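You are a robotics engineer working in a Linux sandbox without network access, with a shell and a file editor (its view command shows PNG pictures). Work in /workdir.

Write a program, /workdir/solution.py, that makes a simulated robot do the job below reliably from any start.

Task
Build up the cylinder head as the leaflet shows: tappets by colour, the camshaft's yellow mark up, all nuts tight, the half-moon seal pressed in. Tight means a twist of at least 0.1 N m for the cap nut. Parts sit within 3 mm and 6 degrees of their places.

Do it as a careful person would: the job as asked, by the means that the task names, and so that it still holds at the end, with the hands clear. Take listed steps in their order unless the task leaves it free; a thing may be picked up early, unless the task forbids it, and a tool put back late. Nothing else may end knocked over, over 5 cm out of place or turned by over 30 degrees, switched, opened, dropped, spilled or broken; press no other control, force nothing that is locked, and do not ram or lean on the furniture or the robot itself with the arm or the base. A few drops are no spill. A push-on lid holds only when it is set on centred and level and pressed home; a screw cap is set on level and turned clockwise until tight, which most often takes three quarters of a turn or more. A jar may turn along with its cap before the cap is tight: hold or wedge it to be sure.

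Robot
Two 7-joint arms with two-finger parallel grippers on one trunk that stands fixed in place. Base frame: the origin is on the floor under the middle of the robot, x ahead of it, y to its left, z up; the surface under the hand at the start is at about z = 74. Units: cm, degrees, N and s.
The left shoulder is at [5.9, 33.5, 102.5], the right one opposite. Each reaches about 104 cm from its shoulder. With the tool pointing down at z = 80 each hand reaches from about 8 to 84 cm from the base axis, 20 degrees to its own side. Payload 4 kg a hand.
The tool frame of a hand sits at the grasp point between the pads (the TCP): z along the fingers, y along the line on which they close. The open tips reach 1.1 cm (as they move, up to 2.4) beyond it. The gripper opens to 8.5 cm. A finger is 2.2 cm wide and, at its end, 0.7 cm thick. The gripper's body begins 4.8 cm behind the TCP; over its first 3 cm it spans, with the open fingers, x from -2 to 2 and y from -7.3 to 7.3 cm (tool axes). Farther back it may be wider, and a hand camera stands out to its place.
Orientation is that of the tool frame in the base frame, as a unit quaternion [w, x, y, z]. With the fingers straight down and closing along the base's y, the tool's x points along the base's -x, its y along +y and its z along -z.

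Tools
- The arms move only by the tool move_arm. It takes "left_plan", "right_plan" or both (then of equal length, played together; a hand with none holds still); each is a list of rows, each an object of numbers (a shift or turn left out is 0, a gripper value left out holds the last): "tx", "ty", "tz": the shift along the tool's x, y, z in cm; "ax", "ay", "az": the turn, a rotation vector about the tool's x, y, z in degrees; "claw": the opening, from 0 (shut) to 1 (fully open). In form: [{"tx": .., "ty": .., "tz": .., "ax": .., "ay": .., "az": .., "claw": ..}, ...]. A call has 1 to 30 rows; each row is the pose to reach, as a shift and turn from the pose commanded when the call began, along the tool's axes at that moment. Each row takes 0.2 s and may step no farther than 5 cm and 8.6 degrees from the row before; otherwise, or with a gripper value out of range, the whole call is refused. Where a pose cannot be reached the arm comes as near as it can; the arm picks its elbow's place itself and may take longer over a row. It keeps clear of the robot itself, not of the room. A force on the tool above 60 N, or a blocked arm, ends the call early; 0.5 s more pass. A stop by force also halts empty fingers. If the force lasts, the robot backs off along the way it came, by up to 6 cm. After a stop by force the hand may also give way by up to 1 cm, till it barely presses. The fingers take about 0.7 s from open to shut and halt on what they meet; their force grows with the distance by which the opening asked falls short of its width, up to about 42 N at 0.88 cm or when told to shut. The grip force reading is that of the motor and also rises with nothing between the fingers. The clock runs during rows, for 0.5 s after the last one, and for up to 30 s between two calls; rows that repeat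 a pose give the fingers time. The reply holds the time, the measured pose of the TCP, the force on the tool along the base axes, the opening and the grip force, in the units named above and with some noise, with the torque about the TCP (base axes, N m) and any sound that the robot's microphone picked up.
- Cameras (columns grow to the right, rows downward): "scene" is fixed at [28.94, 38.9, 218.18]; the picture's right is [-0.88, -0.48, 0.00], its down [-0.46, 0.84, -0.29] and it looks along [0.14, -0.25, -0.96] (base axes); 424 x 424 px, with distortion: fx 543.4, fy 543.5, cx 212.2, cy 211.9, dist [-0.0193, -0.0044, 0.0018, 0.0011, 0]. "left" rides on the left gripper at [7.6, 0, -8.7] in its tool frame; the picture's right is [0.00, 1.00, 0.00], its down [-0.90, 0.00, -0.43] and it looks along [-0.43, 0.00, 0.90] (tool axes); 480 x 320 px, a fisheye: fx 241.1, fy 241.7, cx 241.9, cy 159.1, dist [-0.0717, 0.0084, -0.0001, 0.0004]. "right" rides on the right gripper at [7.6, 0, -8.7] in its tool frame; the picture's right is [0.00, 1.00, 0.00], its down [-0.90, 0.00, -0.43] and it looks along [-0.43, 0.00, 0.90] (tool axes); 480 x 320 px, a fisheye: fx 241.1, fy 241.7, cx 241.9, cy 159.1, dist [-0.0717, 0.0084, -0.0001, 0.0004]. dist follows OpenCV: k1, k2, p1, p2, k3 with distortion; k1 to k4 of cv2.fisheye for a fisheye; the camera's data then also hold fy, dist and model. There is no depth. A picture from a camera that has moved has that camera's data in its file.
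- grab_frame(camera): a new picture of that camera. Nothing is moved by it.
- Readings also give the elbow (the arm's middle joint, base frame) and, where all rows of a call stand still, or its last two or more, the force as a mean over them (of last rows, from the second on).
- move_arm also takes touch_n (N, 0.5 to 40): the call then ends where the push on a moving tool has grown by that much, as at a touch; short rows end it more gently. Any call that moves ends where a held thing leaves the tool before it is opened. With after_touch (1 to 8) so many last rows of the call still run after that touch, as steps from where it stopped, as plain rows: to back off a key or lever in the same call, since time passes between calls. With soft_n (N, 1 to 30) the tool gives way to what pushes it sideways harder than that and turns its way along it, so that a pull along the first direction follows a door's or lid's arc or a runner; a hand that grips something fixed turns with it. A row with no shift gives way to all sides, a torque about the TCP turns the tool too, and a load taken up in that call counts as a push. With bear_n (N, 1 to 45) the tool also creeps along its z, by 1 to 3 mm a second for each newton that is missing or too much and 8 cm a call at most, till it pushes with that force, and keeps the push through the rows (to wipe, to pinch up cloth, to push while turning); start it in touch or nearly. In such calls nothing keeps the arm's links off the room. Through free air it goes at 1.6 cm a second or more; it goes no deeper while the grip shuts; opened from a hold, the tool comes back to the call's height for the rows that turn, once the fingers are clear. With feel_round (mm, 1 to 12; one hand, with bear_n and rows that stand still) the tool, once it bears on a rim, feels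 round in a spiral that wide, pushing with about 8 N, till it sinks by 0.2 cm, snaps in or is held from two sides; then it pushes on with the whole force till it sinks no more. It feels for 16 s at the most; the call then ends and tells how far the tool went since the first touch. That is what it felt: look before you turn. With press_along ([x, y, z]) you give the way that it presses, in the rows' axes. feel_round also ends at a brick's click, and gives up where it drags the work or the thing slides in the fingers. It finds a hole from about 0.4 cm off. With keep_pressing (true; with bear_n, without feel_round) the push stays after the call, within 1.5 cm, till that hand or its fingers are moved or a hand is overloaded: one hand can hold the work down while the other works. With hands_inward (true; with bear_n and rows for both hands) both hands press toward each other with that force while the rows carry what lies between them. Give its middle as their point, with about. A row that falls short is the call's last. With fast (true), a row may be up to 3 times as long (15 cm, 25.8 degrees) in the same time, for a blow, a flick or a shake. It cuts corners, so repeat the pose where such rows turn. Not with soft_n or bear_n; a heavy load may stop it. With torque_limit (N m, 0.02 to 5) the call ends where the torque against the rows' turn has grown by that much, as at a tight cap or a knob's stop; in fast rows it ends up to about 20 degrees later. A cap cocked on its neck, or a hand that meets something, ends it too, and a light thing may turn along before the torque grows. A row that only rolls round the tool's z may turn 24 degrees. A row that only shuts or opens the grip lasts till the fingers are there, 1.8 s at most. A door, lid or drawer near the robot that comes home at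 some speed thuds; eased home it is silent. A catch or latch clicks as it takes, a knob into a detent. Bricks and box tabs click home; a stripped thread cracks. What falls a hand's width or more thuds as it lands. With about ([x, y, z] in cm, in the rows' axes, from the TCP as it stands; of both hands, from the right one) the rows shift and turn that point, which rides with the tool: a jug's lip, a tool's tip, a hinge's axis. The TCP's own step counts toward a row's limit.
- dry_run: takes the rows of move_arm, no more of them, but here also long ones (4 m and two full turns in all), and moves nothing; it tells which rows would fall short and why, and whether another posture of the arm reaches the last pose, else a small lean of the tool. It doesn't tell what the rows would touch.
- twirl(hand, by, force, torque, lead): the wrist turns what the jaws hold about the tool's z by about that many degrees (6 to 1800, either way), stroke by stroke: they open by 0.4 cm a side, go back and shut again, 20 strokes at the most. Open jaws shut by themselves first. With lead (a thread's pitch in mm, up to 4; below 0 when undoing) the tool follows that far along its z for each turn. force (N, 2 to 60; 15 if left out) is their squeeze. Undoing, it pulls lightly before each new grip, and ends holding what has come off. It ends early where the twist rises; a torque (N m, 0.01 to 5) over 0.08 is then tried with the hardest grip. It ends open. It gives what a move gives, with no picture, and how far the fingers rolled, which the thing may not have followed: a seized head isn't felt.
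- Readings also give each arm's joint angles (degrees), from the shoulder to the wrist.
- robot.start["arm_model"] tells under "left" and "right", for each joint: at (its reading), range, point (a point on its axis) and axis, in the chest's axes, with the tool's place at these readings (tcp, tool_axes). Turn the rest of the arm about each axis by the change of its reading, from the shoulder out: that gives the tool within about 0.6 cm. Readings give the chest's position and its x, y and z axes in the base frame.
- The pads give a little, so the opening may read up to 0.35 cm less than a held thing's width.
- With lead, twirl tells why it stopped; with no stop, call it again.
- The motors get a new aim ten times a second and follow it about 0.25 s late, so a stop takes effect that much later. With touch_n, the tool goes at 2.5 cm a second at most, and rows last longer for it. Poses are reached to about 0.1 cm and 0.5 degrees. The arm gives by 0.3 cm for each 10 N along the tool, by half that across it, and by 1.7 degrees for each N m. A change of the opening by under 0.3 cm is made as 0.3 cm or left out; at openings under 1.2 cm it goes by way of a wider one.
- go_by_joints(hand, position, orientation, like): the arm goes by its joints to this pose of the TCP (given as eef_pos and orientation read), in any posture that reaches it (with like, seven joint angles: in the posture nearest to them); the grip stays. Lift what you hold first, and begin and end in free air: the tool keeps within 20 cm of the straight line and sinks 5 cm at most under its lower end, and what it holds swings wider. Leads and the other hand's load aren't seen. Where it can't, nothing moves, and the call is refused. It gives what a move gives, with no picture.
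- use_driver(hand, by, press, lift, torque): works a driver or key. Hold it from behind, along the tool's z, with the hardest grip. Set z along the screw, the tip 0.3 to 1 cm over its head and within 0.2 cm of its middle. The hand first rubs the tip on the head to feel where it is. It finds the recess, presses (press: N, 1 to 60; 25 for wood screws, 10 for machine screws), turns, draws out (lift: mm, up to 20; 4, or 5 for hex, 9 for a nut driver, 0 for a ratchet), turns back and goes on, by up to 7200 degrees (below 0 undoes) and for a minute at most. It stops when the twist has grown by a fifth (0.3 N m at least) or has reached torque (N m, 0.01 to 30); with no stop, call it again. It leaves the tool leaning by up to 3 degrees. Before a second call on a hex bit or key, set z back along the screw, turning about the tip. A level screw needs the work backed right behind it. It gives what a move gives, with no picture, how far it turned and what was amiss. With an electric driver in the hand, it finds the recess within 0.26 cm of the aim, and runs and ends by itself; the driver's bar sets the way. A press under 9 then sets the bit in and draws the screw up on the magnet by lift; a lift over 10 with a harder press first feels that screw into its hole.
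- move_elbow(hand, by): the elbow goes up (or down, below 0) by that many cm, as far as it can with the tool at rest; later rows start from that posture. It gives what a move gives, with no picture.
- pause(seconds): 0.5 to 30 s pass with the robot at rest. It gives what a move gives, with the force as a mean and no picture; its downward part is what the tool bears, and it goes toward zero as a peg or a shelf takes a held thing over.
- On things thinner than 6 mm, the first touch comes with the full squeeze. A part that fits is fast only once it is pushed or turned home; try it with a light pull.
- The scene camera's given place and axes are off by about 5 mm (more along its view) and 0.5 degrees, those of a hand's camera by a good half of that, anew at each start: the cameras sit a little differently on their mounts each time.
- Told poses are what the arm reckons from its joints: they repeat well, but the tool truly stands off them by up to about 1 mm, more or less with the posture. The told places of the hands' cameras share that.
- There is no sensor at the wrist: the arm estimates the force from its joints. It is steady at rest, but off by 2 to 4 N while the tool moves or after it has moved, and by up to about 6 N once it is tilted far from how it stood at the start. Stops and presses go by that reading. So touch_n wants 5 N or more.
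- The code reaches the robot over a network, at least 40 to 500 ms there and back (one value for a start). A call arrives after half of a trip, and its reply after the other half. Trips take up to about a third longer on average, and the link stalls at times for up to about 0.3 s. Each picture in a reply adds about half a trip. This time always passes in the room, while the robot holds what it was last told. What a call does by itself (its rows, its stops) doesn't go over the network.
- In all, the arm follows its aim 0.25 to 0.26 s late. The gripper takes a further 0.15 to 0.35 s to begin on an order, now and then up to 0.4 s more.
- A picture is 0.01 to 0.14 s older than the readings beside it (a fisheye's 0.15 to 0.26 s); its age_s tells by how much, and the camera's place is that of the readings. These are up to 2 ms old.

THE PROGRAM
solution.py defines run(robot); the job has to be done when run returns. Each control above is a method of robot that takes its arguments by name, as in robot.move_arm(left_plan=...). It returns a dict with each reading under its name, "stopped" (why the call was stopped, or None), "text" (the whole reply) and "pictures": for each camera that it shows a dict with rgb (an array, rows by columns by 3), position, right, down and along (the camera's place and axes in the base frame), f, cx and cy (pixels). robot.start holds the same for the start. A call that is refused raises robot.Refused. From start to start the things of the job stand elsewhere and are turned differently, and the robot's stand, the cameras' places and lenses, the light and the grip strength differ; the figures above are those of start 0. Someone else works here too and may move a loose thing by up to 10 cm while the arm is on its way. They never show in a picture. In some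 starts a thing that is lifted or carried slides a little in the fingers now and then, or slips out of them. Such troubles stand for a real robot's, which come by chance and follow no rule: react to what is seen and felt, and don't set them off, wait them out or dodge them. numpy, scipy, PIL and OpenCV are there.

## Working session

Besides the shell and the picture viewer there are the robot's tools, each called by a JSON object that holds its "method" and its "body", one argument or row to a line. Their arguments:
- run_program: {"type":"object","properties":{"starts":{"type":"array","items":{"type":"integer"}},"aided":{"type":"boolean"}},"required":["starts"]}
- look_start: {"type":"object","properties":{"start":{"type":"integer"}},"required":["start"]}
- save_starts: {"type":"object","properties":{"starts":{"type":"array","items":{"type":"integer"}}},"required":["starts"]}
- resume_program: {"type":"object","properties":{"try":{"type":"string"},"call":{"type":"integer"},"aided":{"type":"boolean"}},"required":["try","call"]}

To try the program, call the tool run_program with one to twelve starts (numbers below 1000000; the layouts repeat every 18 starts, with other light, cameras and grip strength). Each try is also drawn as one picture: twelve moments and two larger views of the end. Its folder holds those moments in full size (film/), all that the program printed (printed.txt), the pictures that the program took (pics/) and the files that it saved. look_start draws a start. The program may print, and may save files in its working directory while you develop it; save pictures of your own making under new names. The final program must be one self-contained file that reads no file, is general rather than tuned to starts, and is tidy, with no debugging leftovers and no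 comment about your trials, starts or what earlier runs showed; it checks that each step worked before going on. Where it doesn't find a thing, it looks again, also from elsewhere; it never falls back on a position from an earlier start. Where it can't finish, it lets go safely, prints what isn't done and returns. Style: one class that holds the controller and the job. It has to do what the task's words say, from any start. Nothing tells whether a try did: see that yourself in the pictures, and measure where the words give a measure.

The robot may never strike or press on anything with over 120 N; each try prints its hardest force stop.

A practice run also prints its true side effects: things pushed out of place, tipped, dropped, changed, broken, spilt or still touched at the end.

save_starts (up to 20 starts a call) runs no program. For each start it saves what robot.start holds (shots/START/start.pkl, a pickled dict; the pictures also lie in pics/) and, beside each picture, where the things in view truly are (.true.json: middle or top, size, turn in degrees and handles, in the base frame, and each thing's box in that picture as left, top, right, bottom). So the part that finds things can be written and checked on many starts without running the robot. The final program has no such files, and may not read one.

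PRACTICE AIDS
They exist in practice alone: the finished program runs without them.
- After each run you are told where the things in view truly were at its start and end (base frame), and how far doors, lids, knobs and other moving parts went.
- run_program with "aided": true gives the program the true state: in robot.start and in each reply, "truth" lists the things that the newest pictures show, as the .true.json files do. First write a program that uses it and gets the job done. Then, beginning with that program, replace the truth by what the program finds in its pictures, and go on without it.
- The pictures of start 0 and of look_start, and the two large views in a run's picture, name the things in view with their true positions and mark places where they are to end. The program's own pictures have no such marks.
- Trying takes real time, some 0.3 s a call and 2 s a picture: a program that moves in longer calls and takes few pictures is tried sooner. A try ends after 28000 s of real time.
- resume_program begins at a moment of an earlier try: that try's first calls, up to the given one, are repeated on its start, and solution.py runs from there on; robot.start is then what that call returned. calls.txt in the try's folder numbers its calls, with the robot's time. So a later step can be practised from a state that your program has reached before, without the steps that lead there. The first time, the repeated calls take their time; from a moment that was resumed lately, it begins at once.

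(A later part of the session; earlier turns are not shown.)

```bash
cd /workdir && cat p4_work.py
```

```text
    # ------------------------------------------------------------ picking up and setting down

    def approach(self, seat):
        """Brings a hand over a part for this seat, looks at the part and settles on a grasp."""
        parts = self.listed(seat.kind)
        grasp = self.choose_grasp(seat, [part for part in parts if part.examined] or parts)
        hand, part = grasp.hand, grasp.part
        if part.kind == "camshaft" and not part.examined:
            self.examine_shaft(hand, part)
        elif not part.examined:
            self.travel(hand, *grip_pose(part, grasp.grip, HOVER), FULL_OPENING)
            self.find_again(self.look(hand), part)
        grasp = self.choose_grasp(seat, [part])
        point, axes = grip_pose(part, grasp.grip, HOVER)
        here, present = self.pose(grasp.hand)
        if np.linalg.norm(point - here) > 1 or angle_between(axes, present) > 8:
            self.travel(grasp.hand, point, axes, FULL_OPENING)
        return grasp

    def refine(self, view, part):
        """Takes an upright part's exact place from a view from just above it. Tells if it is there."""
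        if part.kind == "camshaft":
            seen = fit_shaft([view], part, .6)
            seen = changed(seen, yaw=part.yaw) if seen.score > .15 and not part.examined else None
        else:
            seen = measure(view, part) if stands_upright(part) else None
        if seen is None or flat_distance(seen.point, part.point) > (.4 if part.examined else .8):
            return False
        part.point = seen.point
        if part.kind not in TAPPETS:
            part.yaw += wrap(seen.yaw - part.yaw, 60 if part.kind == "nut" else 180)
        return True

    def close_on(self, hand, part, grip):
        """Lowers the fingers round a part and shuts them. On the camshaft they are moved along till they miss the cams."""
        heavy = part.kind == "camshaft"
        self.move(hand, *grip_pose(part, grip, 4.5 if heavy else 2.8), step=2., opening=grip.gap)
        if not self.refine(self.look(hand), part) and not part.examined:
            raise Mishap(f"the {part.kind} is not under the fingers")
        for shift in (0, -.2, .4, -.6) if heavy else (0,):
            part.point = part.point + shift * unit(part.yaw)
            self.move(hand, *grip_pose(part, grip, 3.5 if heavy else 1.8))
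            point, axes = grip_pose(part, grip)
            if self.feel(hand, point, axes, .4, 8.) and np.linalg.norm(self.pose(hand)[0] - point) > .25:
                note("NOTE met", self.pose(hand)[0] - point)
                break
            self.set_jaws(hand, grip.width - .5 if part.kind == "seal" else 0.)
            view = self.look(hand)
            if grip.least < self.opening(hand) < grip.width + .15:
                return view
            note("NOTE opening", self.opening(hand), grip.width)
            self.set_jaws(hand, grip.gap + .5 * heavy)
        part.failed.append(axes)
        raise Mishap(f"the {part.kind} was not gripped squarely")

    def pick(self, grasp):
        hand, part, grip = grasp.hand, grasp.part, grasp.grip
        try:
            view = self.close_on(hand, part, grip)
        except Mishap:
            self.lose(part)
            raise
        point, axes = self.pose(hand)
        offset = axes.T @ (part.point - point)
        offset[1] = -grip.axes[:, 1] @ grip.point
        self.forget(part)
        self.held = Record(hand=hand, part=part, grip=grip, offset=offset, opening=self.opening(hand))
        seen = self.see_held(view) if grasp.direct else None
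        if seen and flat_distance(seen.point, part.point) < .4:
            self.held.offset = axes.T @ (seen.point - point)

    def held_part(self):
        """The held part as it should stand now."""
        point, axes = self.pose(self.held.hand)
        return changed(self.held.part, point=point + axes @ self.held.offset, yaw=bearing(axes @ self.held.grip.axes[0]))

    def see_held(self, view):
        part = self.held_part()
        if part.kind == "camshaft":
            return part
        seen = measure_held_nut(view, part) if part.kind == "nut" else measure(view, part)
        if seen and part.kind == "seal":
            closing = self.pose(self.held.hand)[1][:, 1]
            return changed(seen, point=seen.point - (seen.point - part.point) @ closing * closing)
        return seen

    def check_hold(self, view):
        """Makes sure that the part still sits in the hand as it was gripped."""
        hold = self.held
        seen = self.see_held(view)
        point, axes = self.pose(hold.hand)
        slide = axes.T @ (seen.point - point) - hold.offset if seen else None
        note("hold" if seen and np.linalg.norm(slide) < .15 else "HOLD", slide, self.opening(hold.hand) - hold.opening)
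        if seen and np.linalg.norm(slide) > .22:
            raise Mishap(f"the {hold.part.kind} has slid in the fingers")
        if seen:
            hold.offset = hold.offset + .7 * slide

    def let_go(self, margin=.7, distance=3.):
        hold, self.held = self.held, None
        self.set_jaws(hold.hand, min(hold.grip.width + margin, FULL_OPENING))
        self.draw_back(hold.hand, distance)

    def set_down(self, takers):
        """Stands the held part on a free spot of the bench. The camshaft, or a part with no such spot, goes back where it lay."""
        hold, taken = self.held, []
        for _ in range(3):
            part = hold.part if hold.part.kind == "camshaft" else self.choose_spot(hold, takers, taken) or hold.part
            point, axes = grip_pose(part, hold.grip)
            self.travel(hold.hand, *grip_pose(part, hold.grip, HOVER))
            self.move(hold.hand, *grip_pose(part, hold.grip, 5.), step=2.)
            self.feel(hold.hand, point + .6 * UP, axes, .5) or self.feel(hold.hand, point - .6 * UP, axes, .2, 6.)
            if self.pose(hold.hand)[0][2] < point[2] + 1.:
                break
            taken.append(part.point)
            self.draw_back(hold.hand, 5.)
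        if part is not hold.part:
            stands = changed(self.held_part(), roll=part.roll, pitch=0.)
            part = resting(part.kind, at_height(middle_of(stands), TABLE_Z), stands.yaw, part.roll if is_fallen(part) else 0.)
        if stands_upright(hold.part) and hold.grip.square:
            self.loose.append(part)
        else:
            self.lose(part)
        self.let_go(JAW_MARGIN + .6, HOVER)

    def sits_in(self, part, seat):
        return stands_upright(part) and flat_distance(part.point, self.part_at(seat).point) < .4 and part.point[2] < seat.rest + .3

    def bring(self, seat):
        """Ends with a hand holding a part in this seat. The part may have to be righted or passed to the other hand first."""
        for _ in range(7):
            if seat.kind == "camshaft":
                self.search_shaft()
            else:
                self.search(seat.kind)
            if not self.listed(seat.kind):
                raise Trouble("the part was not found")
            grasp = self.approach(seat)
            self.pick(grasp)
            if grasp.direct and seat.kind != "camshaft" and self.sits_in(grasp.part, seat):
                return
            point, axes = self.pose(grasp.hand)
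            self.move(grasp.hand, point + HOVER * (UP if seat.kind == "camshaft" else -axes[:, 2]), step=1.5)
            if grasp.direct:
                return self.insert(seat)
            self.set_down(self.fitting_hands(seat))
        raise Mishap(f"the {seat.name} could not be brought")

    # ------------------------------------------------------------ fitting

    def seat_place(self, hand, seat, view=None):
        """Where this arm finds a seat, corrected by the nearest dots in a view."""
        head = self.head_for[hand]
        place = on_head(head, seat.u, seat.v, seat.z)
        dots, total, weights = dot_places(head), np.zeros(3), .05
        for number, pixel in see_dots(view, head) if view else ():
            miss = slide_to_height(view, view.place + rays(view, pixel), FLOOR_Z) - dots[number]
            if np.linalg.norm(miss) < .4:
                weight = 1 / (1 + (flat_distance(dots[number], place) / 6) ** 2)
                total, weights = total + weight * miss, weights + weight
        note("dots", total / weights, weights)
        return place + total / weights

    def fitting_axes(self, seat):
        """The tool's axes that bring the held part into line with its seat."""
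        hold, yaw = self.held, self.head_for[self.held.hand].yaw
        outward = self.outward(hold.hand, on_head(self.head, seat.u, seat.v, 0))
        if seat.kind == "nut":
            return tool_axes(outward)
        heading = yaw + 90 if seat.kind in TAPPETS else yaw + (90 if seat.kind == "camshaft" else 0) + bearing(hold.grip.axes[:, 0])
        return tool_axes(outward + wrap(heading - outward, 360 if seat.kind == "camshaft" else 180))

    def insert(self, seat):
        """Lowers the held part into or onto its seat till it touches there. Where it catches, it is tried a little to either side."""
        hold = self.held
        hand, axes, heavy = hold.hand, self.fitting_axes(seat), seat.kind == "camshaft"
        over_studs = STUD_Z + 1.2 + (FLANGE_RADIUS if heavy else SIZE[seat.kind][2])

        def tool_at(z):
            return at_height(place, z) - axes @ hold.offset

        def aim():
            view = self.look(hand)
            self.check_hold(view)
            return self.seat_place(hand, seat, view)

        def is_down():
            return self.held_part().point[2] < seat.rest + (.45 if heavy else .25)

        place = self.seat_place(hand, seat)
        self.travel(hand, tool_at(over_studs), axes)
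        place = aim()
        self.move(hand, tool_at(over_studs - .4), axes)
        for shift in np.outer((0, .13, -.13, .26, -.26), axes[:, 0]):
            if not self.feel(hand, tool_at(seat.entry + .4) + shift, axes, .5):
                place = aim()
                self.move(hand, tool_at(seat.entry + .25) + shift, axes)
                self.feel(hand, tool_at(seat.rest - .35) + shift, axes, .2)
                if not is_down() and seat.kind != "seal":
                    self.play(hand, [self.pose(hand)] * 2, bear_n=8, feel_round=3)
                    note("blocked, felt round")
                note("in", self.held_part().point - at_height(place, seat.rest), self.reading[hand + "_force"])
                if is_down():
                    return self.move(hand, tool_at(max(seat.rest, self.held_part().point[2] - .2)), axes) if heavy else None
            note("blocked", self.held_part().point - place, self.reading[hand + "_force"])
            self.draw_back(hand, 1.)
        raise Mishap(f"the {seat.name} did not go into its place")

    def tighten(self, hand, seat):
        """Runs the held nut down its stud till the twist has risen to each of the marks. A nut that binds at once is eased back."""
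        lowest = self.pose(hand)[0][2] - (self.held_part().point[2] - seat.z)
        self.held, stops, eased = None, 0, False
        if TWIRL < 500:
            self.reading = self.robot.twirl(hand=hand, by=TWIRL, force=25, torque=.15, lead=1.25); return
        for _ in range(9):
            to_go = self.pose(hand)[0][2] - lowest
            self.reading = self.robot.twirl(hand=hand, by=180 if stops else 900, force=25, torque=NUT_TORQUES[stops],
                                            lead=NUT_PITCH if to_go > 0 else .1)
            note("twirl", self.reading["stopped"], self.pose(hand)[0][2] - lowest, self.reading["fingers rolled"], self.opening(hand))
            stops = stops + 1 if "torque asked" in str(self.reading["stopped"]) else 0
            if stops and not eased and self.pose(hand)[0][2] > lowest + .45:
                self.reading = self.robot.twirl(hand=hand, by=-120, force=25)
                stops, eased = 0, True
            if stops == len(NUT_TORQUES):
                return
        self.lose(self.part_at(seat))
        raise Mishap(f"{seat.name} did not become tight")

    def press_seal(self, hand, seat):
        """Levels the seal gently with a finger on each end. Only once it lies low is it pressed hard, till it snaps home."""
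        axes, place = self.pose(hand)[1], self.seat_place(hand, seat)

        def press(opening, force, shifts=(0,) * 8):
            home = place + tip_reach(opening) * UP
            self.set_jaws(hand, opening)
            self.feel(hand, home - .2 * UP, axes, .25, 6.)
            touch = self.pose(hand)[0] - home
            self.play(hand, [(self.pose(hand)[0] + shift * axes[:, 0], axes) for shift in shifts], bear_n=force)
            height = self.pose(hand)[0][2] - home[2]
            note("seal", force, touch, height, self.reading[hand + "_force"], self.reading.get("heard"))
            self.draw_back(hand, 2.5)
            return height

        if any(press(2.4, force, shifts) < .25 for force, shifts in ((8, (0,) * 5), (10, 2 * WIGGLE), (15, 3 * WIGGLE))):
            for force in (25, 35, 44, 45):
                if press(1.3, force) < .12 and (self.snapped or force == 45):
                    return
        self.lose(self.part_at(seat))
        raise Mishap("the seal did not go home")

    def true_up_shaft(self, hand, seat):
        """Lifts the camshaft and turns it, a little at a time, till it lies in its saddles with the mark up."""
        for _ in range(14):
            shaft = self.shaft_in_saddles(hand, seat)
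            if shaft is None:
                break
            if abs(shaft.roll) <= 3 and abs(head_coordinates(self.head_for[hand], shaft.point)[0] - seat.u) < .25:
                return
            self.loose.append(changed(shaft, roll=float(np.clip(shaft.roll, -20, 20))))
            self.bring(seat)
            hand = self.held.hand
            self.let_go()
        raise Mishap("the camshaft does not lie as it should")

    def leave_seated(self, seat):
        """Lets go of a tappet or cap and makes sure that it stays in its seat: by eye, or by touch if that leaves a doubt."""
        hold, pose = self.held, self.pose(self.held.hand)
        hand, part = hold.hand, changed(self.part_at(seat), point=self.seat_place(hold.hand, seat))
        self.let_go()
        plainness = how_plain(self.look(hand), part)
        note("seated" if plainness > FAINT else "NOTE seated", seat.kind, plainness)
        if plainness < FAINT:
            self.feel(hand, *pose)
            self.held = hold
            self.set_jaws(hand, 0.)
            self.let_go()

    def fit(self, seat):
        self.bring(seat)
        hand = self.held.hand
        if seat.kind == "nut":
            self.tighten(hand, seat)
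            self.draw_back(hand, 3.)
        elif seat.kind == "camshaft":
            self.let_go()
            self.true_up_shaft(hand, seat)
        elif seat.kind == "seal":
            self.let_go()
            self.press_seal(hand, seat)
        else:
            self.leave_seated(seat)

    # ------------------------------------------------------------ the job

    def recover(self):
        """Brings the hands into a safe state after a mishap: clear of the work and empty."""
        for hand in set(HANDS) - self.parked:
            if self.held is None:
                self.set_jaws(hand, min(self.opening(hand) + .5, FULL_OPENING))
            if self.pose(hand)[0][2] < 88:
                self.draw_back(hand, HOVER)
        if self.held:
            self.set_down(HANDS)

    def persist(self, action, tries):
        """Does something, and after a mishap anew. Returns why it failed in the end, or None."""
        for attempt in range(tries):
            try:
                if attempt:
                    self.recover()
                return action()
            except (Mishap, self.robot.Refused) as mishap:
                note("MISHAP", mishap)
                reason = str(mishap)
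            except Trouble as trouble:
                note("MISHAP TROUBLE", trouble)
                return str(trouble)
        return reason

    def assemble(self):
        """Takes the leaflet's steps in order, and none before the one ahead of it is complete."""
        for step in self.steps:
            for seat in sorted(step, key=lambda seat: len(self.fitting_hands(seat))):
                seat.trouble = self.persist(lambda: self.fit(seat), 8)
                seat.done = not seat.trouble
                if seat.trouble:
                    self.persist(self.recover, 2)
            if GATE and not all(seat.done for seat in step):
                return

    def build(self):
        try:
            trouble = self.persist(self.survey, 2)
            if trouble:
                print(f"The job could not be begun: {trouble}.")
            else:
                self.assemble()
        finally:
            if self.seats(done=False):
                self.persist(self.recover, 2)
            for hand in HANDS:
                self.persist(lambda: self.park(hand), 2)
            for seat in self.seats(done=False):
                print(f"Not done: {seat.name} ({seat.trouble or 'not begun'}).")
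```

```bash
cd /workdir && sed -n 1,260p p3_robot.py
```

```text
class Mishap(Exception):
    """A try at a step went wrong; it may be made again."""


class Trouble(Exception):
    """A step cannot be done."""


class HeadBuilder:
    """Controls both arms and builds up the cylinder head."""

    def __init__(self, robot):
        self.robot = robot
        self.reading = robot.start
        chest = np.array(robot.start["chest position"], float)
        self.shoulder = {hand: chest + robot.start["arm_model"][hand]["point"][1] for hand in HANDS}
        self.mount = {hand: np.zeros(6) for hand in HANDS}
        self.balance = {hand: colour_balance(robot.start["pictures"][hand]) for hand in HANDS}
        self.parked = set()
        self.head, self.head_for = None, {}
        self.bench, self.holders, self.leaflet = None, [], []
        self.loose, self.stuck, self.hints, self.held = [], [], [], None
        self.steps, self.snapped = leaflet_steps(), False

    # ------------------------------------------------------------ arms

    def pose(self, hand):
        w, x, y, z = self.reading[hand + "_orientation"]
        return np.array(self.reading[hand + "_eef_pos"], float), Rotation.from_quat([x, y, z, w]).as_matrix()

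    def opening(self, hand):
        return self.reading[hand + "_opening"]

    def outward(self, hand, point):
        return bearing(point - self.shoulder[hand])

    def wrist(self, point, axes):
        return point - WRIST_TO_TCP * axes[:, 2]

    def wrist_roll(self, hand, point, axes):
        """The roll that the wrist needs for a pose: 0 with the camera outward, 180 at the joint's limit."""
        return wrap(heading_and_swing(axes)[0] - self.outward(hand, self.wrist(point, axes)))

    def present_roll(self, hand):
        joint = -SIDE[hand] * self.reading[hand + "_joint angles"][6]
        return joint + wrap(self.wrist_roll(hand, *self.pose(hand)) - joint)

    def reachable(self, hand, point, axes, spare=0.):
        """Whether the arm can take a pose with its elbow up, clear of the trunk and with every joint within its range."""
        arm = self.wrist(point, axes) - self.shoulder[hand]
        length = np.linalg.norm(arm)
        if not ARM_REACH[0] + spare < length < ARM_REACH[1] - spare or SIDE[hand] * bearing(arm) < -62:
            return False
        bend = np.degrees(np.arccos((FOREARM ** 2 + length ** 2 - UPPER_ARM ** 2) / (2 * FOREARM * length)))
        slope = np.radians(np.degrees(np.arcsin(arm[2] / length)) - bend)
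        forearm = np.cos(slope) * unit(bearing(arm)) + np.sin(slope) * UP
        wrist_bend = np.degrees(np.arccos(forearm @ axes[:, 2]))
        return wrist_bend < 110 and abs(self.wrist_roll(hand, point, axes)) < 165

    def within_reach(self, hand, point, axes):
        """The point, drawn toward the shoulder if the arm is too short for it."""
        arm = self.wrist(point, axes) - self.shoulder[hand]
        excess = np.hypot(arm[0], arm[1]) - np.sqrt(ARM_REACH[1] ** 2 - arm[2] ** 2)
        return point - max(excess, 0) * unit(bearing(arm))

    def play(self, hand, poses, opening=None, **options):
        """Runs through poses given in the base frame, in as few calls as may be. Tells if something stopped the arm."""
        while poses:
            start, axes = self.pose(hand)
            rows = []
            for point, target in poses[:30]:
                swing = turn_of(axes.T @ target)
                if rows and np.linalg.norm(swing) > 160:
                    break
                row = dict(zip(("tx", "ty", "tz", "ax", "ay", "az"), np.r_[axes.T @ (point - start), swing].tolist()))
                if opening is not None:
                    row["claw"] = min(opening / FULL_OPENING, 1.)
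                rows.append(row)
            self.reading = self.robot.move_arm(**{hand + "_plan": rows}, **options)
            self.snapped |= "snap" in str(self.reading.get("heard"))
            self.notice_loss()
            if "left the tool" in str(self.reading["stopped"]):
                poses = poses[len(rows) - 1:]
            elif self.reading["stopped"]:
                return True
            else:
                poses = poses[len(rows):]
            if poses:
                poses = line(self.pose(hand), poses[0], 4.5)[:-1] + poses
        return False

    def notice_loss(self):
        """Notices from the fingers' opening that the held part has slipped out."""
        hold = self.held
        if hold and (self.opening(hold.hand) < hold.opening - .4 or "left the" in str(self.reading["stopped"])):
            self.lose(self.held_part())
            self.held = None
            raise Mishap(f"the {hold.part.kind} has slipped out of the fingers")

    def move(self, hand, point, axes=None, step=3., opening=None):
        start = self.pose(hand)
        if self.play(hand, line(start, (point, start[1] if axes is None else axes), step), opening):
            raise Mishap(f"a move of the {hand} arm was stopped: {self.reading['stopped']}")

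    def feel(self, hand, point, axes=None, step=.25, force=7.):
        """Moves till the tool touches something. Tells if it did."""
        start = self.pose(hand)
        return self.play(hand, line(start, (point, start[1] if axes is None else axes), step), touch_n=force)

    def draw_back(self, hand, distance):
        point, axes = self.pose(hand)
        self.move(hand, point - distance * axes[:, 2], step=2.)

    def set_jaws(self, hand, opening):
        self.play(hand, [self.pose(hand)], opening)

    def route(self, hand, point, axes, step, turn_step):
        """Up, across clear of the leaflet with the wrist turning the way that its joint allows, and down."""
        start, end = self.pose(hand), (point, axes)
        above_start, above_end = ((self.within_reach(hand, at_height(p, max(TRAVEL_Z, p[2])), a), a) for p, a in (start, end))
        swept = wrap(self.outward(hand, point) - self.outward(hand, start[0]))
        wanted = self.wrist_roll(hand, *end) - self.present_roll(hand) + swept
        spin = wanted + wrap(heading_and_swing(axes)[0] - heading_and_swing(start[1])[0] - wanted)
        for bow in (0, 5, 10, 15, 20):
            across = line(above_start, above_end, step / (1 + bow / 10), turn_step, spin)
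            bows = bow * np.sin(np.linspace(0, np.pi, len(across) + 1))[1:]
            across = [(self.within_reach(hand, p - b * unit(0), a), a) for (p, a), b in zip(across, bows)]
            gaps = clearance(carried(gripper_points(FULL_OPENING), [above_start] + across), self.leaflet)
            if len(across) < 4 or gaps.min() >= min(3, gaps[0] - .5, gaps[-1] - .5):
                break
        up = line(start, above_start, 4.) + [above_start] if above_start[0][2] > start[0][2] + .3 else []
        down = [above_end] + line(above_end, end, 4.) if above_end[0][2] > point[2] + .3 else []
        return up + across + down

    def go(self, hand, point, axes, opening=None):
        brisk = self.held is None
        poses = self.route(hand, point, axes, *((8., 16.) if brisk else (3.5, 7.)))
        if self.play(hand, poses, opening, fast=brisk):
            raise Mishap(f"the {hand} arm was stopped on its way: {self.reading['stopped']}")

    def travel(self, hand, point, axes, opening=None, tolerance=1.5):
        """Takes a hand to a pose over the bench, with the other one out of its way."""
        self.park(HANDS[hand == "left"])
        if self.held is None and self.twisted(hand):
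            self.park(hand)
        self.parked.discard(hand)
        self.go(hand, point, axes, opening)
        if abs(self.reading[hand + "_joint angles"][2]) > 45:
            self.reading = self.robot.move_elbow(hand=hand, by=20)
        if np.linalg.norm(self.pose(hand)[0] - point) > tolerance:
            raise Mishap(f"the {hand} arm fell short")

    def twisted(self, hand):
        """Whether the arm has drifted far from its plain posture with the elbow up."""
        joints = self.reading[hand + "_joint angles"]
        return abs(joints[0] + SIDE[hand] * self.outward(hand, self.wrist(*self.pose(hand)))) > 85 or abs(joints[4]) > 120

    def park(self, hand):
        if hand in self.parked and not self.twisted(hand):
            return
        point, axes = np.array([38., 62 * SIDE[hand], 103.]), tool_axes(-20 * SIDE[hand])
        self.go(hand, point, axes)
        if self.twisted(hand):
            x, y, z, w = Rotation.from_matrix(axes).as_quat()
            self.reading = self.robot.go_by_joints(hand=hand, position=point.tolist(), orientation=[w, x, y, z],
                                                   like=[-42, 17, 0, 91, 0, 72, 62])
        self.parked.add(hand)

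    # ------------------------------------------------------------ looking

    def look(self, hand):
        self.reading = self.robot.pause(seconds=.6)
        self.notice_loss()
        picture = self.robot.grab_frame(camera=hand)["pictures"][hand]
        return make_view(picture, self.mount[hand], self.balance[hand])

    def viewpoint(self, hand, target, distance, heading, tilt):
        """A pose that aims the camera at a target, as near to this tilt and distance as the arm takes with ease."""
        best, least = None, np.inf
        obstacles = [b for b in self.solids() if b.point[2] > FLOOR_Z] if self.bench else []
        lowest = TABLE_Z + HOVER if self.bench else TRAVEL_Z - 2
        for slant, further, pull in product(range(-10, 56, 5), (0, 5, 10), (0, 5, 10, 20, -5, -10, -20)):
            cost = abs(slant - tilt) + 2 * further + 4 * abs(pull)
            axes = tool_axes(heading, slant)
            sight = axes @ turn([0, -CAMERA_TILT, 0]) @ UP
            point = target - (distance + further) * sight - axes @ CAMERA_IN_TOOL - pull * unit(self.outward(hand, target))
            arm = self.wrist(point, axes) - self.shoulder[hand]
            if cost < least and point[2] > lowest and np.hypot(arm[0], arm[1]) > 27 + .4 * arm[2] and self.reachable(hand, point, axes, 1.):
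                if clearance(carried(gripper_points(FULL_OPENING), [(point, axes)]), obstacles)[0] > 3:
                    best, least = (point, axes), cost
        return best

    def look_at(self, hand, target, distance, heading=None, tilt=CAMERA_TILT):
        """A view of a target, in a list that is empty if the arm can't get one."""
        pose = self.viewpoint(hand, target, distance, self.outward(hand, target) if heading is None else heading, tilt)
        if pose is None:
            return []
        self.travel(hand, *pose, FULL_OPENING, np.inf)
        return [self.look(hand)]

    def look_round(self, target, distance):
        """Slanting views of a place from all sides."""
        views = []
        for hand in sorted(HANDS, key=lambda hand: -SIDE[hand] * target[1]):
            for roll, tilt in ((135, -10), (70, -10), (0, -10), (0, 55), (-70, -10), (-135, -10)) if len(views) < 4 else ():
                views += self.look_at(hand, target, distance, self.outward(hand, target) + roll, tilt)
        return views

    def locate_head(self):
        views = [make_view(self.robot.start["pictures"][hand], balance=self.balance[hand]) for hand in HANDS]
        for hand, x, y in (("right", 55, -5), ("left", 55, 10), ("right", 45, -15), ("left", 65, 0), ("left", 45, 15), (None, 0, 0)):
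            self.head = find_head(views)
            if self.head:
                return
            views += self.look_at(hand, np.array([x, y, TABLE_Z]), 44) if hand else []
        raise Trouble("the head was not found")

    def overview(self, hand):
        """Views from high up of the hand's half of the bench."""
        side, views = SIDE[hand], []
        for u, v in ((6, -15), (4, 11), (23, 10), (42, 17), (45, -6), (25, -12)):
            target = on_head(self.head, u * side, v, TABLE_Z)
            views += self.look_at(hand, target, 42, self.outward(hand, target) + 15 * side)
        return views

    def calibrate(self, hand, views):
        """Learns how the hand's camera sits, and where this arm finds the head, from views of the dots."""
        side = SIDE[hand]
        stations = ((2, 25, 130, 0), (1, 25, 60, 0), (0, 27, 0, 25), (2, 25, -50, 0), (3, 25, -125, 0),
                    (0, 30, 90, 15), (0, 30, -90, 15), (5, 32, 20, 10), (-4, 28, 30, 20))
        sightings = [(view, see_dots(view, self.head)) for view in views]
        for count, (u, distance, roll, tilt) in enumerate(stations, 1):
            target = on_head(self.head, u * side, DOT_V, FLOOR_Z)
            for view in self.look_at(hand, target, distance, self.outward(hand, target) + roll * side, tilt):
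                sightings.append((view, see_dots(view, self.head)))
            if count >= 5 and sum(len(dots) >= 2 for _, dots in sightings[len(views):]) >= 5:
                mount, head, error = fit_mount(sightings, self.head)
                if error < .6:
                    self.mount[hand], self.head_for[hand], self.head = mount, head, head
                    return [remounted(view, mount) for view, _ in sightings]
        raise Trouble(f"the {hand} camera could not be calibrated")

    def survey(self):
        """Finds the head, what stands around it and the loose parts."""
        self.locate_head()
        views = [view for hand in ("right", "left") for view in self.calibrate(hand, self.overview(hand))]
        self.bench = map_bench(views)
        self.holders, self.leaflet = wooden_holders(self.bench), leaflet(self.bench, self.head)
        self.list_shaft([view for view in views if view.place[2] > TABLE_Z + 36])
        self.list_parts(views, SIZE)

    # ------------------------------------------------------------ keeping track of the parts

    def list_shaft(self, views):
        """Lists the camshaft, going first by the views that are aimed nearest to the head."""
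        views = sorted(views, key=lambda v: flat_distance(slide_to_height(v, v.place + v.axes[:, 2], TABLE_Z), self.head.origin))
        for count in (6, len(views)):
            shaft = find_shaft(views[:count])
```

```bash
cd /workdir && sed -n 261,510p p3_robot.py
```

```text
            note("NOTE shaft", shaft)
            if shaft.score > .16:
                return self.loose.append(shaft)

    def list_parts(self, views, kinds):
        """Lists the small parts that stand on the bench. What only one view shows is kept as a hint."""
        plans = [plan_view(view, at_height(view.place, TABLE_Z + 2.2), 38, 7) for view in views]
        for kind in kinds:
            sights = [(view, seen) for view, plan in zip(views, plans) for seen in spot(view, plan, kind)]
            found = [thing for thing in match_sights(sights, TABLE_Z - 1, TABLE_Z + 6.5) if self.lies_free(thing.point)]
            self.loose += filter(None, (self.standing(kind, thing) for thing in found))
            unexplained = [seen for _, seen in sights if clearance(seen.point[None], self.solids()) > 2.5]
            self.hints += [changed(new_part(kind, seen.point, seen.yaw), followed=False) for seen in unexplained[:3]]

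    def lies_free(self, point):
        """Whether a thing seen here is neither a picture on the leaflet nor a gleam on the head or the camshaft."""
        shaft = [b for part in self.listed("camshaft") for b in part_boxes(part)]
        return clearance(point[None], self.leaflet + head_boxes(self.head)[:1]) > 0 and clearance(point[None], shaft) > 1

    def standing(self, kind, thing):
        """A part that stands where a thing was seen, on the bench or in its holder; None if it is too high for that."""
        top = TABLE_Z + SIZE[kind][2]
        if clearance(at_height(thing.point, TABLE_Z)[None], self.holders) < -1.3:
            top += HOLDER_LIFT.get(kind, 0)
        if thing.point[2] < top + 1:
            return new_part(kind, at_height(thing.point, top), thing.yaw)

    def listed(self, kind):
        return [part for part in self.loose if part.kind == kind]

    def forget(self, part):
        self.loose = [other for other in self.loose if other is not part]

    def lose(self, part):
        """Takes a part off the list, to be looked for where it was last."""
        self.forget(part)
        self.hints.insert(0, changed(part, followed=False))

    def seats(self, done):
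        return [seat for step in self.steps for seat in step if seat.done == done]

    def part_at(self, seat):
        return new_part(seat.kind, on_head(self.head, seat.u, seat.v, seat.z), self.head.yaw + 90 * (seat.kind == "camshaft"))

    def solids(self, but=()):
        """The head, the leaflet and the known parts, loose or fitted."""
        parts = [part for part in self.loose + self.stuck if all(part is not other for other in but)]
        parts += [self.part_at(seat) for seat in self.seats(done=True)]
        return head_boxes(self.head) + self.leaflet + [b for part in parts for b in part_boxes(part)]

    def grounds(self, place, radius):
        """Points around a place on which a part may rest: on the bench, on the holders and in the head."""
        steps = np.arange(-radius, radius, .4)
        flat = at_height(place, 0) + [(x, y, 0) for x in steps for y in steps if np.hypot(x, y) < radius]
        in_head, on_wood = clearance(flat[:, None], head_boxes(self.head)[:1]) < 0, clearance(flat[:, None], self.holders) < .5
        levels = [(~in_head, TABLE_Z)] + [(on_wood, TABLE_Z + rise) for rise in (.8, 1.7, 2.6)]
        levels += [(in_head, FLOOR_Z + rise) for rise in (0, 1.1, 2.4, 3.5, 4.4)]
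        return np.vstack([flat[where] + z * UP for where, z in levels])

    def make_out(self, views, kind, place, radius):
        """What looks most like an unlisted part of this kind around a place or at its seats, in any attitude, or None."""
        step = next(step for step in self.steps if any(seat.kind == kind for seat in step))
        solids = self.solids(but=[part for part in self.loose if part.kind in set(SIZE) - {seat.kind for seat in step}])
        rise, grounds = (SIZE[kind][1] + SIZE[kind][2]) / 4, self.grounds(place, radius)
        at_seats = np.array([on_head(self.head, seat.u, seat.v, z - rise) for seat in step if not seat.done
                             for z in np.linspace(seat.z, seat.entry, 4)])
        places = grounds + rise * UP
        places = np.vstack([places[clearance(places[:, None], solids) > .5 * rise], at_seats])
        screens = [b for b in head_boxes(self.head) + self.leaflet if b.half.max() > 5]
        visible = np.array([in_picture(view, places, 12, True) & (np.linalg.norm(places - view.place, axis=1) < 36)
                            & (clearance(np.linspace(places + rise * UP, view.place, 32, axis=1)[:, 1:20], screens) > .1)
                            for view in views], bool).reshape(len(views), len(places))
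        enough = visible.sum(0) >= 2

        def plausible(fit):
            middle = middle_of(fit)
            borne = np.linalg.norm(grounds - middle + extent(fit)[2] / 2 * UP, axis=1).min() < .8
            return borne and clearance(middle[None], solids) > .5 * rise or np.linalg.norm(at_seats - middle, axis=1).min() < .6

        fits = list(filter(plausible, fit_wire_frame(views, kind, places[enough], visible[:, enough])))
        note("made out", place, len(views), [f for k, f in enumerate(fits) if all(flat_distance(middle_of(f), middle_of(g)) > 1 or angle_between(part_axes(f), part_axes(g)) > 60 for g in fits[:k])][:SHOW])
        return fits[0] if fits and fits[0].score > FAINT else None

    def search(self, kind):
        """Follows the hints to missing parts. With none in sight then, it looks over the bench from above and at last from close by."""
        wanted = sum(seat.kind == kind and not seat.trouble for seat in self.seats(done=False))
        hints = [hint for hint in self.hints if hint.kind == kind]
        for hint in hints:
            if len(self.listed(kind)) < wanted and not hint.followed:
                self.comb(kind, [hint.point], PLAIN)
                hint.followed = True
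        if not self.listed(kind):
            self.list_parts(self.overview("right") + self.overview("left"), [kind])
        if not self.listed(kind):
            grid = [on_head(self.head, u, v, 0) for u in range(-50, 51, 20) for v in (-16, 3, 22)]
            self.comb(kind, sorted(grid, key=lambda place: flat_distance(place, hints[0].point if hints else self.head.origin)), FAINT)

    def comb(self, kind, places, least):
        """Examines one place after another till a part shows plainly, and lists the best find."""
        best = Record(score=least)
        for place in places:
            part = self.examine(kind, place, 14)
            if part and flat_distance(part.point, place) > 5:
                part = self.examine(kind, part.point, 4)
            best = part if part and part.score > best.score else best
            if best.score > PLAIN:
                break
        if best.score > least:
            for knocked_away in [part for part in self.loose if flat_distance(part.point, best.point) < 1.5 and part.kind in SIZE]:
                self.lose(knocked_away)
            best.failed = next((hint.failed for hint in self.hints if hint.kind == kind and flat_distance(hint.point, best.point) < 1), [])
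            self.loose.append(best)

    def search_shaft(self):
        """Looks for the camshaft from above, and then from all sides where it was last."""
        if not self.listed("camshaft"):
            self.list_shaft(self.overview("right") + self.overview("left"))
        if not self.listed("camshaft"):
            place = next((hint.point for hint in self.hints if hint.kind == "camshaft"), self.head.origin)
            self.list_shaft(self.look_round(at_height(place, REST_Z), 33))

    def shaft_in_saddles(self, hand, seat):
        """The camshaft as it lies in the head, with a roll of 180 if its mark doesn't show; None if it isn't there."""
        head, views = self.head_for[hand], []
        shaft = changed(new_part("camshaft", on_head(head, seat.u, seat.v, seat.z), head.yaw + 90), examined=True)
        for turned in (0, 40, -40):
            target = shaft.point + 11 * unit(shaft.yaw)
            views += self.look_at(hand, target, 24, self.outward(hand, target) + turned)
            mark = fit_mark(views, shaft) if views else None
            note("mark", mark, views and fit_shaft(views, shaft, .3).score)
            if mark:
                return changed(shaft, point=shaft.point + mark.shift * unit(shaft.yaw), roll=mark.roll)
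        return changed(shaft, roll=180.) if views and fit_shaft(views, shaft, .3).score > .12 else None

    def examine(self, kind, place, radius):
        over_head = clearance(at_height(place, 0)[None], head_boxes(self.head)[:1]) < 0
        return self.make_out(self.look_round(at_height(place, (FLOOR_Z if over_head else TABLE_Z) + 1), 22), kind, place, radius)

    def find_again(self, view, part):
        """Brings a standing part's place up to date from a view from above."""
        sights = [seen for seen in spot(view, plan_view(view, part.point, 6, 10), part.kind) if flat_distance(seen.point, part.point) < 1.5]
        below_top = .6 * UP * (part.kind == "nut")
        for seen in sights:
            exact = measure(view, changed(part, point=slide_to_height(view, seen.point, (part.point - below_top)[2]) + below_top, yaw=seen.yaw))
            if exact:
                part.point, part.yaw = exact.point, exact.yaw
                return
        self.lose(part)
        raise Mishap(f"the {part.kind} is no longer where it was seen")

    def examine_shaft(self, hand, shaft):
        """Measures the loose camshaft's pose and, if its mark shows, as much of its roll as one grip can make up for."""
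        heading, along = self.head.yaw + wrap(shaft.yaw + 90 - self.head.yaw, 180), shaft_axes(shaft)[0]
        aslant = self.look_at(hand, shaft.point - 3 * along, 27, heading, 0)
        views = self.look_at(hand, shaft.point + 11 * along, 26, heading) + self.look_at(hand, shaft.point - 2 * along, 27, heading)
        fit = views and climb_shaft([edge_map(view, "camshaft", .5) for view in views + aslant], shaft.point, along, (.3, .15, .07, .03))
        note("NOTE close", fit)
        if not fit or fit.score < .23:
            self.lose(shaft)
            raise Mishap("the camshaft is no longer where it was seen")
        if abs(fit.point[2] - REST_Z) < .35 and abs(fit.pitch) < 1.5:
            fit = changed(fit, point=at_height(fit.point, REST_Z), pitch=0.)
        fit = fit_shaft(views, fit, .6)
        mark = fit_mark(views, fit)
        shaft.point, shaft.yaw, shaft.pitch = fit.point, fit.yaw, fit.pitch
        shaft.roll = float(np.clip(mark.roll, -12, 12)) if mark else 0.
        if mark and abs(mark.roll) < 30 and abs(mark.shift) < .3:
            shaft.point = shaft.point + mark.shift / 2 * along

    # ------------------------------------------------------------ planning

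    def holders_around(self, part):
        """The wooden holders, as far as the gripper must keep off them when it takes this part."""
        raised = part.kind == "camshaft" or middle_of(part)[2] - extent(part)[2] / 2 > TABLE_Z + .5
        holders = [b for b in self.holders if clearance(at_height(part.point, TABLE_Z)[None], [b]) > (.5 if raised else -1.3)]
        if part.kind == "seal" and stands_upright(part) and len(holders) < len(self.holders):
            holders.append(box(part.point - .1 * UP, part.yaw, 5.5, .4))
        return holders

    def rate_grips(self, hands, part, ways, obstacles):
        """The grips that the hands can reach and see into, each with its room to spare and a score."""
        near = [b for b in obstacles if clearance(part.point[None], [b]) < 28 and b.point[2] > part.point[2] - 4]
        tall = [b for b in near if b.point[2] > part.point[2] + 2]
        ends = [part.point + side * (STUD_V if part.kind == "cap" else 0) * unit(part.yaw) for side in (-1, 1)]
        rated = []
        for gap in {grip.gap for grip in ways}:
            alike, body = [(grip, grip_pose(part, grip)) for grip in ways if grip.gap == gap], gripper_points(gap)
            for points in (body[:12], body[12:60], np.concatenate([body - back * UP for back in (0, HOVER / 2, HOVER)])):
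                placed = carried(points, [pose for _, pose in alike]).reshape(-1, len(points), 3)
                rooms = np.where(placed[..., 2].min(1) > TABLE_Z + .05, clearance(placed, near), 0)
                alike, rooms = [way for way, room in zip(alike, rooms) if room > .1], rooms[rooms > .1]
            cameras = carried(CAMERA_IN_TOOL[None] - 2 * UP, [pose for _, pose in alike]).reshape(-1, 3)
            sights = clearance(np.concatenate([np.linspace(end, cameras, 12, axis=1)[:, 2:] for end in ends], axis=1), tall)
            for hand, ((grip, (point, axes)), room, sight) in product(hands, zip(alike, rooms, sights)):
                if (sight > .7 or part.examined) and all(self.reachable(hand, point - back * axes[:, 2], axes, .5) for back in (0, HOVER)):
                    roll = abs(self.wrist_roll(hand, point, axes))
                    score = min(room, 1.2) - grip.cost - roll / 600 - .3 * (roll > 145) - .2 * (sight < .7)
                    score -= sum(max(1 - angle_between(axes, tried) / 45, 0) for tried in part.failed)
                    rated.append(Record(hand=hand, part=part, grip=grip, room=room, score=score))
        return rated

    def fitting_hands(self, seat):
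        return [hand for hand in HANDS if self.reachable(hand, on_head(self.head, seat.u, seat.v, 93.), tool_axes(0), .8)]

    def choose_grasp(self, seat, parts):
        """The best grasp that leads straight to the seat, or else the best with which to bring a part to a better place."""
        heavy = seat.kind == "camshaft"
        for manner in ("direct", "indirect", "cramped", "by feel"):
            direct, roomy, options = manner == "direct", manner in ("direct", "indirect"), []
            for part in parts:
                ways = [grip for grip in grips(part) if not direct or grip.fitting and stands_upright(part) and len(part.failed) < 2]
                ways += cramped_grips(part) if part.examined and not roomy and not heavy else []
                obstacles = self.solids(but=[part]) + ([] if manner == "by feel" and (part.examined or heavy) else self.holders_around(part))
                options += self.rate_grips(self.fitting_hands(seat) if direct or heavy else HANDS, part, ways, obstacles)
            options = [option for option in options if not roomy or option.room > .3 and len(option.part.failed) < 3]
            if options:
                best = max(options, key=lambda option: option.score + .1 * SIDE[option.hand] * np.sign(option.part.point[1]))
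                return changed(best, direct=direct or heavy)
        if parts[0].examined:
            self.forget(parts[0])
            self.stuck.append(parts[0])
            raise Trouble(f"the {seat.name} can't be gripped where it lies")
        self.lose(parts[0])
        raise Mishap(f"no grip was found for the {seat.name}")

    def choose_spot(self, hold, takers, avoid=()):
        """A pose in which to set the held part down on bare mat, from which one of the takers can go on with it; or None."""
        bench, kind, roll = self.bench, hold.part.kind, hold.grip.release
        bare = cv2.distanceTransform(bench.mat.astype(np.uint8), cv2.DIST_L2, 5) / bench.scale
        spots = bench.points[::4, ::4][bare[::4, ::4] > 3]
        spots = spots[head_coordinates(self.head, spots)[1] > -20]
        obstacles = self.solids() + self.holders
        room = clearance(spots[:, None], obstacles + [box(point, 0, 2, 2) for point in avoid])
        worth = np.minimum(room, 4 + SIZE[kind][0] / 2) - np.linalg.norm(spots - self.pose(hold.hand)[0], axis=1) / 40
        heading = heading_and_swing(turn([roll, 0, 0]) @ hold.grip.axes)[0]
        onward = [grip for grip in grips(new_part(kind, None, 0., roll)) if grip.fitting or not grip.square]
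        for place in spots[np.argsort(-worth)]:
            near = [hand for hand in takers if self.reachable(hand, at_height(place, 88), tool_axes(self.outward(hand, place)), 1.5)]
            for wrist in (0, 45, -45, 90, -90, 135, -135) if near else ():
                part = resting(kind, place, self.outward(hold.hand, place) + wrist - heading, roll)
                settled = part if is_fallen(part) else resting(kind, place, part.yaw)
                arriving = self.rate_grips([hold.hand], changed(part, point=part.point + UP), [hold.grip], obstacles)
                if arriving and arriving[0].room > 1 and any(way.room > 1 for way in self.rate_grips(near, settled, onward, obstacles)):
                    return part
```

```bash
cd /workdir && cat p1_geom.py && sed -n 1,30p p2_vision.py
```

```text
"""Builds up a cylinder head: tappets, camshaft, bearing caps, cap nuts and half-moon seal.

Units are cm, degrees and N. The head's frame has u along the camshaft toward its flange, v across
it away from the robot and z up from the floor. A tool's heading is the direction of its x axis,
the side on which its camera sits.
"""
from itertools import combinations, product
from types import SimpleNamespace as Record

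import cv2
import numpy as np
from scipy.ndimage import gaussian_filter, gaussian_filter1d
from scipy.optimize import least_squares
from scipy.spatial.transform import Rotation

UP = np.array([0., 0., 1.])
HANDS = ("left", "right")
SIDE = {"left": 1., "right": -1.}

# The robot.
FULL_OPENING = 8.5
UPPER_ARM, FOREARM, WRIST_TO_TCP = 42.1, 31.4, 30.95
ARM_REACH = (30., 72.3)
CAMERA_IN_TOOL = np.array([7.6, 0., -8.6])
CAMERA_TILT = 25.5
TRAVEL_Z, HOVER = 95., 11.

# The head.
TABLE_Z, FLOOR_Z, BORE_Z, RIM_Z, STUD_Z = 74., 81.8, 80.1, 84.2, 87.85
HEAD_HALF = (16., 6.4)
SADDLES = (-8.8, 0., 8.8)
BORES = [(u + du, colour) for u in SADDLES for du, colour in ((-2.6, "red"), (2.6, "blue"))]
DOT_V, DOT_RADIUS = -2.8, .5
STUD_V = 2.45
NOTCH_U = -15.6

# The parts. A part's point is the middle of its top face; the camshaft's lies on its axis, where it is gripped.
TAPPETS = ("red", "blue")
SIZE = {"red": (2.7, 2.7, 2.6), "blue": (3., 3., 2.6), "cap": (7.4, 1.8, 2.), "nut": (1.8, 1.8, 1.4), "seal": (3.8, 1.6, 1.9)}
HOLDER_LIFT = {"red": .8, "blue": .8, "seal": 1.}
DISC_RADIUS = {"red": .95, "blue": 1.1}
HOLE_RADIUS = {"cap": .45, "nut": .4}
NUT_PITCH, NUT_TORQUES = 1.25, (.15, .18)
WIGGLE = np.array([.1, .2, .1, -.1, -.25, -.1, .1, .25, .1, -.1, 0, 0])
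SHAFT_RADIUS, CAM_RADIUS, FLANGE_RADIUS, REST_Z = 1.1, 1.4, 2.4, 77.4
SHAFT_TIP, SHAFT_COLLARS, SHAFT_MARK, SHAFT_SEAT_U = -18.15, (3.05, 5.6), 13.4, 4.35
SHAFT_BARE = np.r_[-17.6, -17, -14.6:-11.5:.75, -9.3, -8.3, -5.8:-2.7:.75, -.6, 0, .6, 4.4, 8.5:11.6:.75]


def leaflet_steps():
    """The seats of each step, with the height of the part's point when it enters, when it rests and when it is home."""
    def seat(kind, name, u, v, entry, rest, home):
        return Record(kind=kind, name=name, u=u, v=v, entry=entry, rest=rest, z=home, done=False, trouble=None)

    return [[seat(colour, f"{colour} tappet in bore {k}", u, 0., 84.4, 82.7, 82.7) for k, (u, colour) in enumerate(BORES, 1)],
            [seat("camshaft", "camshaft", SHAFT_SEAT_U, 0., 86., RIM_Z, RIM_Z)],
            [seat("cap", f"bearing cap {k}", u, 0., 89.85, 86.2, 86.2) for k, u in enumerate(SADDLES, 1)],
            [seat("nut", f"nut {k}", u, v, 89.25, 88.4, 87.6) for k, (u, v) in enumerate(product(SADDLES, (-STUD_V, STUD_V)), 1)],
            [seat("seal", "half-moon seal", NOTCH_U, 0., 85.3, 84.85, 84.15)]]


# ---------------------------------------------------------------- geometry

def changed(record, **fields):
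    return Record(**{**vars(record), **fields})


def new_part(kind, point, yaw, roll=0., pitch=0.):
    """Roll is the turn about the part's length: a small part stands at 0, lies on its side at 90 and on its top at 180.

    A part is `examined` once it has been seen from all sides; `failed` holds the tool's axes in grips that went wrong.
    """
    return Record(kind=kind, point=point, yaw=yaw, roll=roll, pitch=pitch, examined=False, failed=[])


def part_axes(part):
    return turn(part.yaw * UP) @ turn([0, -part.pitch, 0]) @ turn([part.roll, 0, 0])


def is_fallen(part):
    return part.kind != "camshaft" and abs(part.roll) > 45


def stands_upright(part):
    return part.kind == "camshaft" or part.roll == part.pitch == 0


def extent(part):
    """A small part's length, width and height as it lies."""
    return np.abs(part_axes(changed(part, yaw=0.))) @ SIZE[part.kind]


def middle_of(part):
    return part.point - SIZE[part.kind][2] / 2 * part_axes(part)[:, 2]


def resting(kind, place, yaw, roll=0.):
    """A small part that rests on a level surface at this place."""
    part = new_part(kind, np.zeros(3), yaw, roll)
    return changed(part, point=place + extent(part)[2] / 2 * UP - middle_of(part))


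def wrap(angle, period=360.):
    return (angle + period / 2) % period - period / 2


def unit(angle):
    return np.array([np.cos(np.radians(angle)), np.sin(np.radians(angle)), 0.])


def bearing(vector):
    return float(np.degrees(np.arctan2(vector[1], vector[0])))


def turn(vector):
    return Rotation.from_rotvec(vector, degrees=True).as_matrix()


def turn_of(matrix):
    return Rotation.from_matrix(matrix).as_rotvec(degrees=True)


def angle_between(axes, other):
    return float(np.linalg.norm(turn_of(axes.T @ other)))


def at_height(point, z):
    return np.array([point[0], point[1], z], float)


def flat_distance(a, b):
    return float(np.hypot(a[0] - b[0], a[1] - b[1]))


def tool_axes(heading, tilt=0., lean=0.):
    """A tool that points down. Tilt swings the fingers toward the heading, lean across it."""
    return turn(UP * heading) @ np.diag([1., -1., -1.]) @ turn([0, tilt, 0]) @ turn([lean, 0, 0])


def heading_and_swing(axes):
    """Splits a tool's axes into its heading and the turn that swings it off the vertical."""
    normal = np.cross(-UP, axes[:, 2])
    size = np.linalg.norm(normal)
    swing = normal / max(size, 1e-9) * np.degrees(np.arctan2(size, -axes[2, 2]))
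    return bearing(turn(-swing) @ axes[:, 0]), swing


def line(start, end, step, turn_step=8., spin=None):
    """Poses along a straight line; `spin` is the change of heading, where it isn't the shortest."""
    (heading, swing), (last_heading, last_swing) = heading_and_swing(start[1]), heading_and_swing(end[1])
    spin = wrap(last_heading - heading) if spin is None else spin
    angle = (abs(spin) + np.linalg.norm(last_swing - swing))
    count = int(np.ceil(max(np.linalg.norm(end[0] - start[0]) / step, angle / turn_step, 1e-6)))
    return [(start[0] + (end[0] - start[0]) * k, turn(swing + (last_swing - swing) * k) @ tool_axes(heading + spin * k))
            for k in np.arange(1, count + 1) / count]


def tip_reach(opening):
    """How far the finger tips stand beyond the TCP."""
    return float(np.sqrt(5.71 ** 2 - (opening / 2 - .55) ** 2) - 3.26)


def on_head(head, u, v, z):
    return head.origin + u * unit(head.yaw + 90) + v * unit(head.yaw) + z * UP


def head_coordinates(head, point):
    offset = np.asarray(point) - head.origin
    return offset @ unit(head.yaw + 90), offset @ unit(head.yaw)


# ---------------------------------------------------------------- cameras

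def make_view(picture, mount=np.zeros(6), balance=np.ones(3)):
    """A fisheye picture with its colours balanced and its told pose corrected by `mount`."""
    left, _, right = np.linalg.svd(np.array([picture[k] for k in ("right", "down", "along")], float).T)
    told = Record(place=np.array(picture["position"], float), axes=left @ right)
    view = Record(told=told, rgb=picture["rgb"].astype(np.float32) * balance.astype(np.float32),
                  focal=np.array([picture["f"], picture["fy"]]), middle=np.array([picture["cx"], picture["cy"]]),
                  dist=np.array(picture["dist"], float))
    return remounted(view, mount)


def remounted(view, mount):
    told = view.told
    return changed(view, place=told.place + told.axes @ mount[:3], axes=told.axes @ turn(mount[3:]))


def distortion(view, angle):
    return 1 + angle ** 2 * np.polyval(view.dist[::-1], angle ** 2)


def project(view, points):
    local = (np.asarray(points, float) - view.place) @ view.axes
    off_axis = np.hypot(local[..., 0], local[..., 1]) + 1e-12
    angle = np.arctan2(off_axis, local[..., 2])
    return local[..., :2] * (angle * distortion(view, angle) / off_axis)[..., None] * view.focal + view.middle


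def rays(view, pixels):
    plane = (np.asarray(pixels, float) - view.middle) / view.focal
    bent = np.hypot(plane[..., 0], plane[..., 1]) + 1e-12
    angle = bent
    for _ in range(10):
        angle = bent / distortion(view, angle)
    return np.concatenate([plane * (np.sin(angle) / bent)[..., None], np.cos(angle)[..., None]], -1) @ view.axes.T


def slide_to_height(view, point, z):
    """The point at height z that the camera sees in line with this one."""
    ray = np.asarray(point) - view.place
    return view.place + ray * ((z - view.place[2]) / ray[..., 2])[..., None]


def sample(view, points):
    pixels = project(view, points).astype(np.float32)
    return cv2.remap(view.rgb, pixels[..., 0], pixels[..., 1], cv2.INTER_CUBIC)


def in_picture(view, points, margin=4, past_fingers=False):
    """Whether points fall on the usable part of the picture, clear of the gripper's body or its open fingers too."""
    pixels = project(view, points)
    x, y = np.abs(pixels[..., 0] - view.middle[0]), pixels[..., 1]
    hidden = (y > 290) | ((y > 232) & (x > 62) & (x < 205))
    if past_fingers:
        hidden |= (y > 178) & (x > 68) & (x < y - 66)
    return (y > margin) & (np.hypot(x, y - view.middle[1]) < 236 - margin) & ~hidden


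def crossing(sights):
    """The point nearest to the lines of sight, each given as (camera place, point seen)."""
    normal, total = np.zeros((3, 3)), np.zeros(3)
    for place, point in sights:
        ray = (point - place) / np.linalg.norm(point - place)
        across = np.eye(3) - np.outer(ray, ray)
        normal += across
        total += across @ place
    return np.linalg.lstsq(normal, total, rcond=None)[0]


def plan_view(view, centre, half, scale):
    """The picture as seen from straight above, true to scale on the level plane through `centre`."""
    steps = np.arange(-half, half, 1 / scale)
    x, y = np.meshgrid(steps, steps)
    points = np.stack([x, y, 0 * x], -1) + centre
    return Record(rgb=sample(view, points), points=points, valid=in_picture(view, points), scale=scale)


# ---------------------------------------------------------------- colours and shapes

# Hue range, least saturation and greatest saturation of each colour.
COLOURS = {"red": (-20, 8, .28, 1), "blue": (205, 245, .28, 1), "orange": (8, 24, .58, 1),
           "wood": (22, 38, .25, .65), "brass": (39, 66, .22, 1), "yellow": (38, 60, .46, 1)}


def colour_mask(rgb, colour):
    low, high, weakest, strongest = COLOURS[colour]
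    hue, saturation, value = cv2.split(cv2.cvtColor(np.clip(rgb, 1, None), cv2.COLOR_RGB2HSV))
    return ((hue - low) % 360 < high - low) & (saturation >= weakest) & (saturation <= strongest) & (value > 40)


def strength(rgb, colour):
    """A linear measure that is high on the colour and about zero on grey."""
    weights = {"red": (1, -.5, -.5), "orange": (1, -.3, -.7), "blue": (-.6, -.4, 1), "brass": (.5, .5, -1),
               "yellow": (.5, .5, -1), "dark": (-1 / 3,) * 3, "light": (1 / 3,) * 3}[colour]
    return rgb @ np.array(weights, np.float32)


def blobs(plan, mask, least, most):
    """The patches of a mask with an area in this range: middle, length, width and direction of each."""
    count, labels, stats, _ = cv2.connectedComponentsWithStats((mask & plan.valid).astype(np.uint8))
    found = []
    for label in range(1, count):
        area = stats[label, cv2.CC_STAT_AREA] / plan.scale ** 2
        if least <= area <= most:
            points = plan.points[labels == label]
            spread, directions = np.linalg.eigh(np.cov(points[:, :2].T))
```

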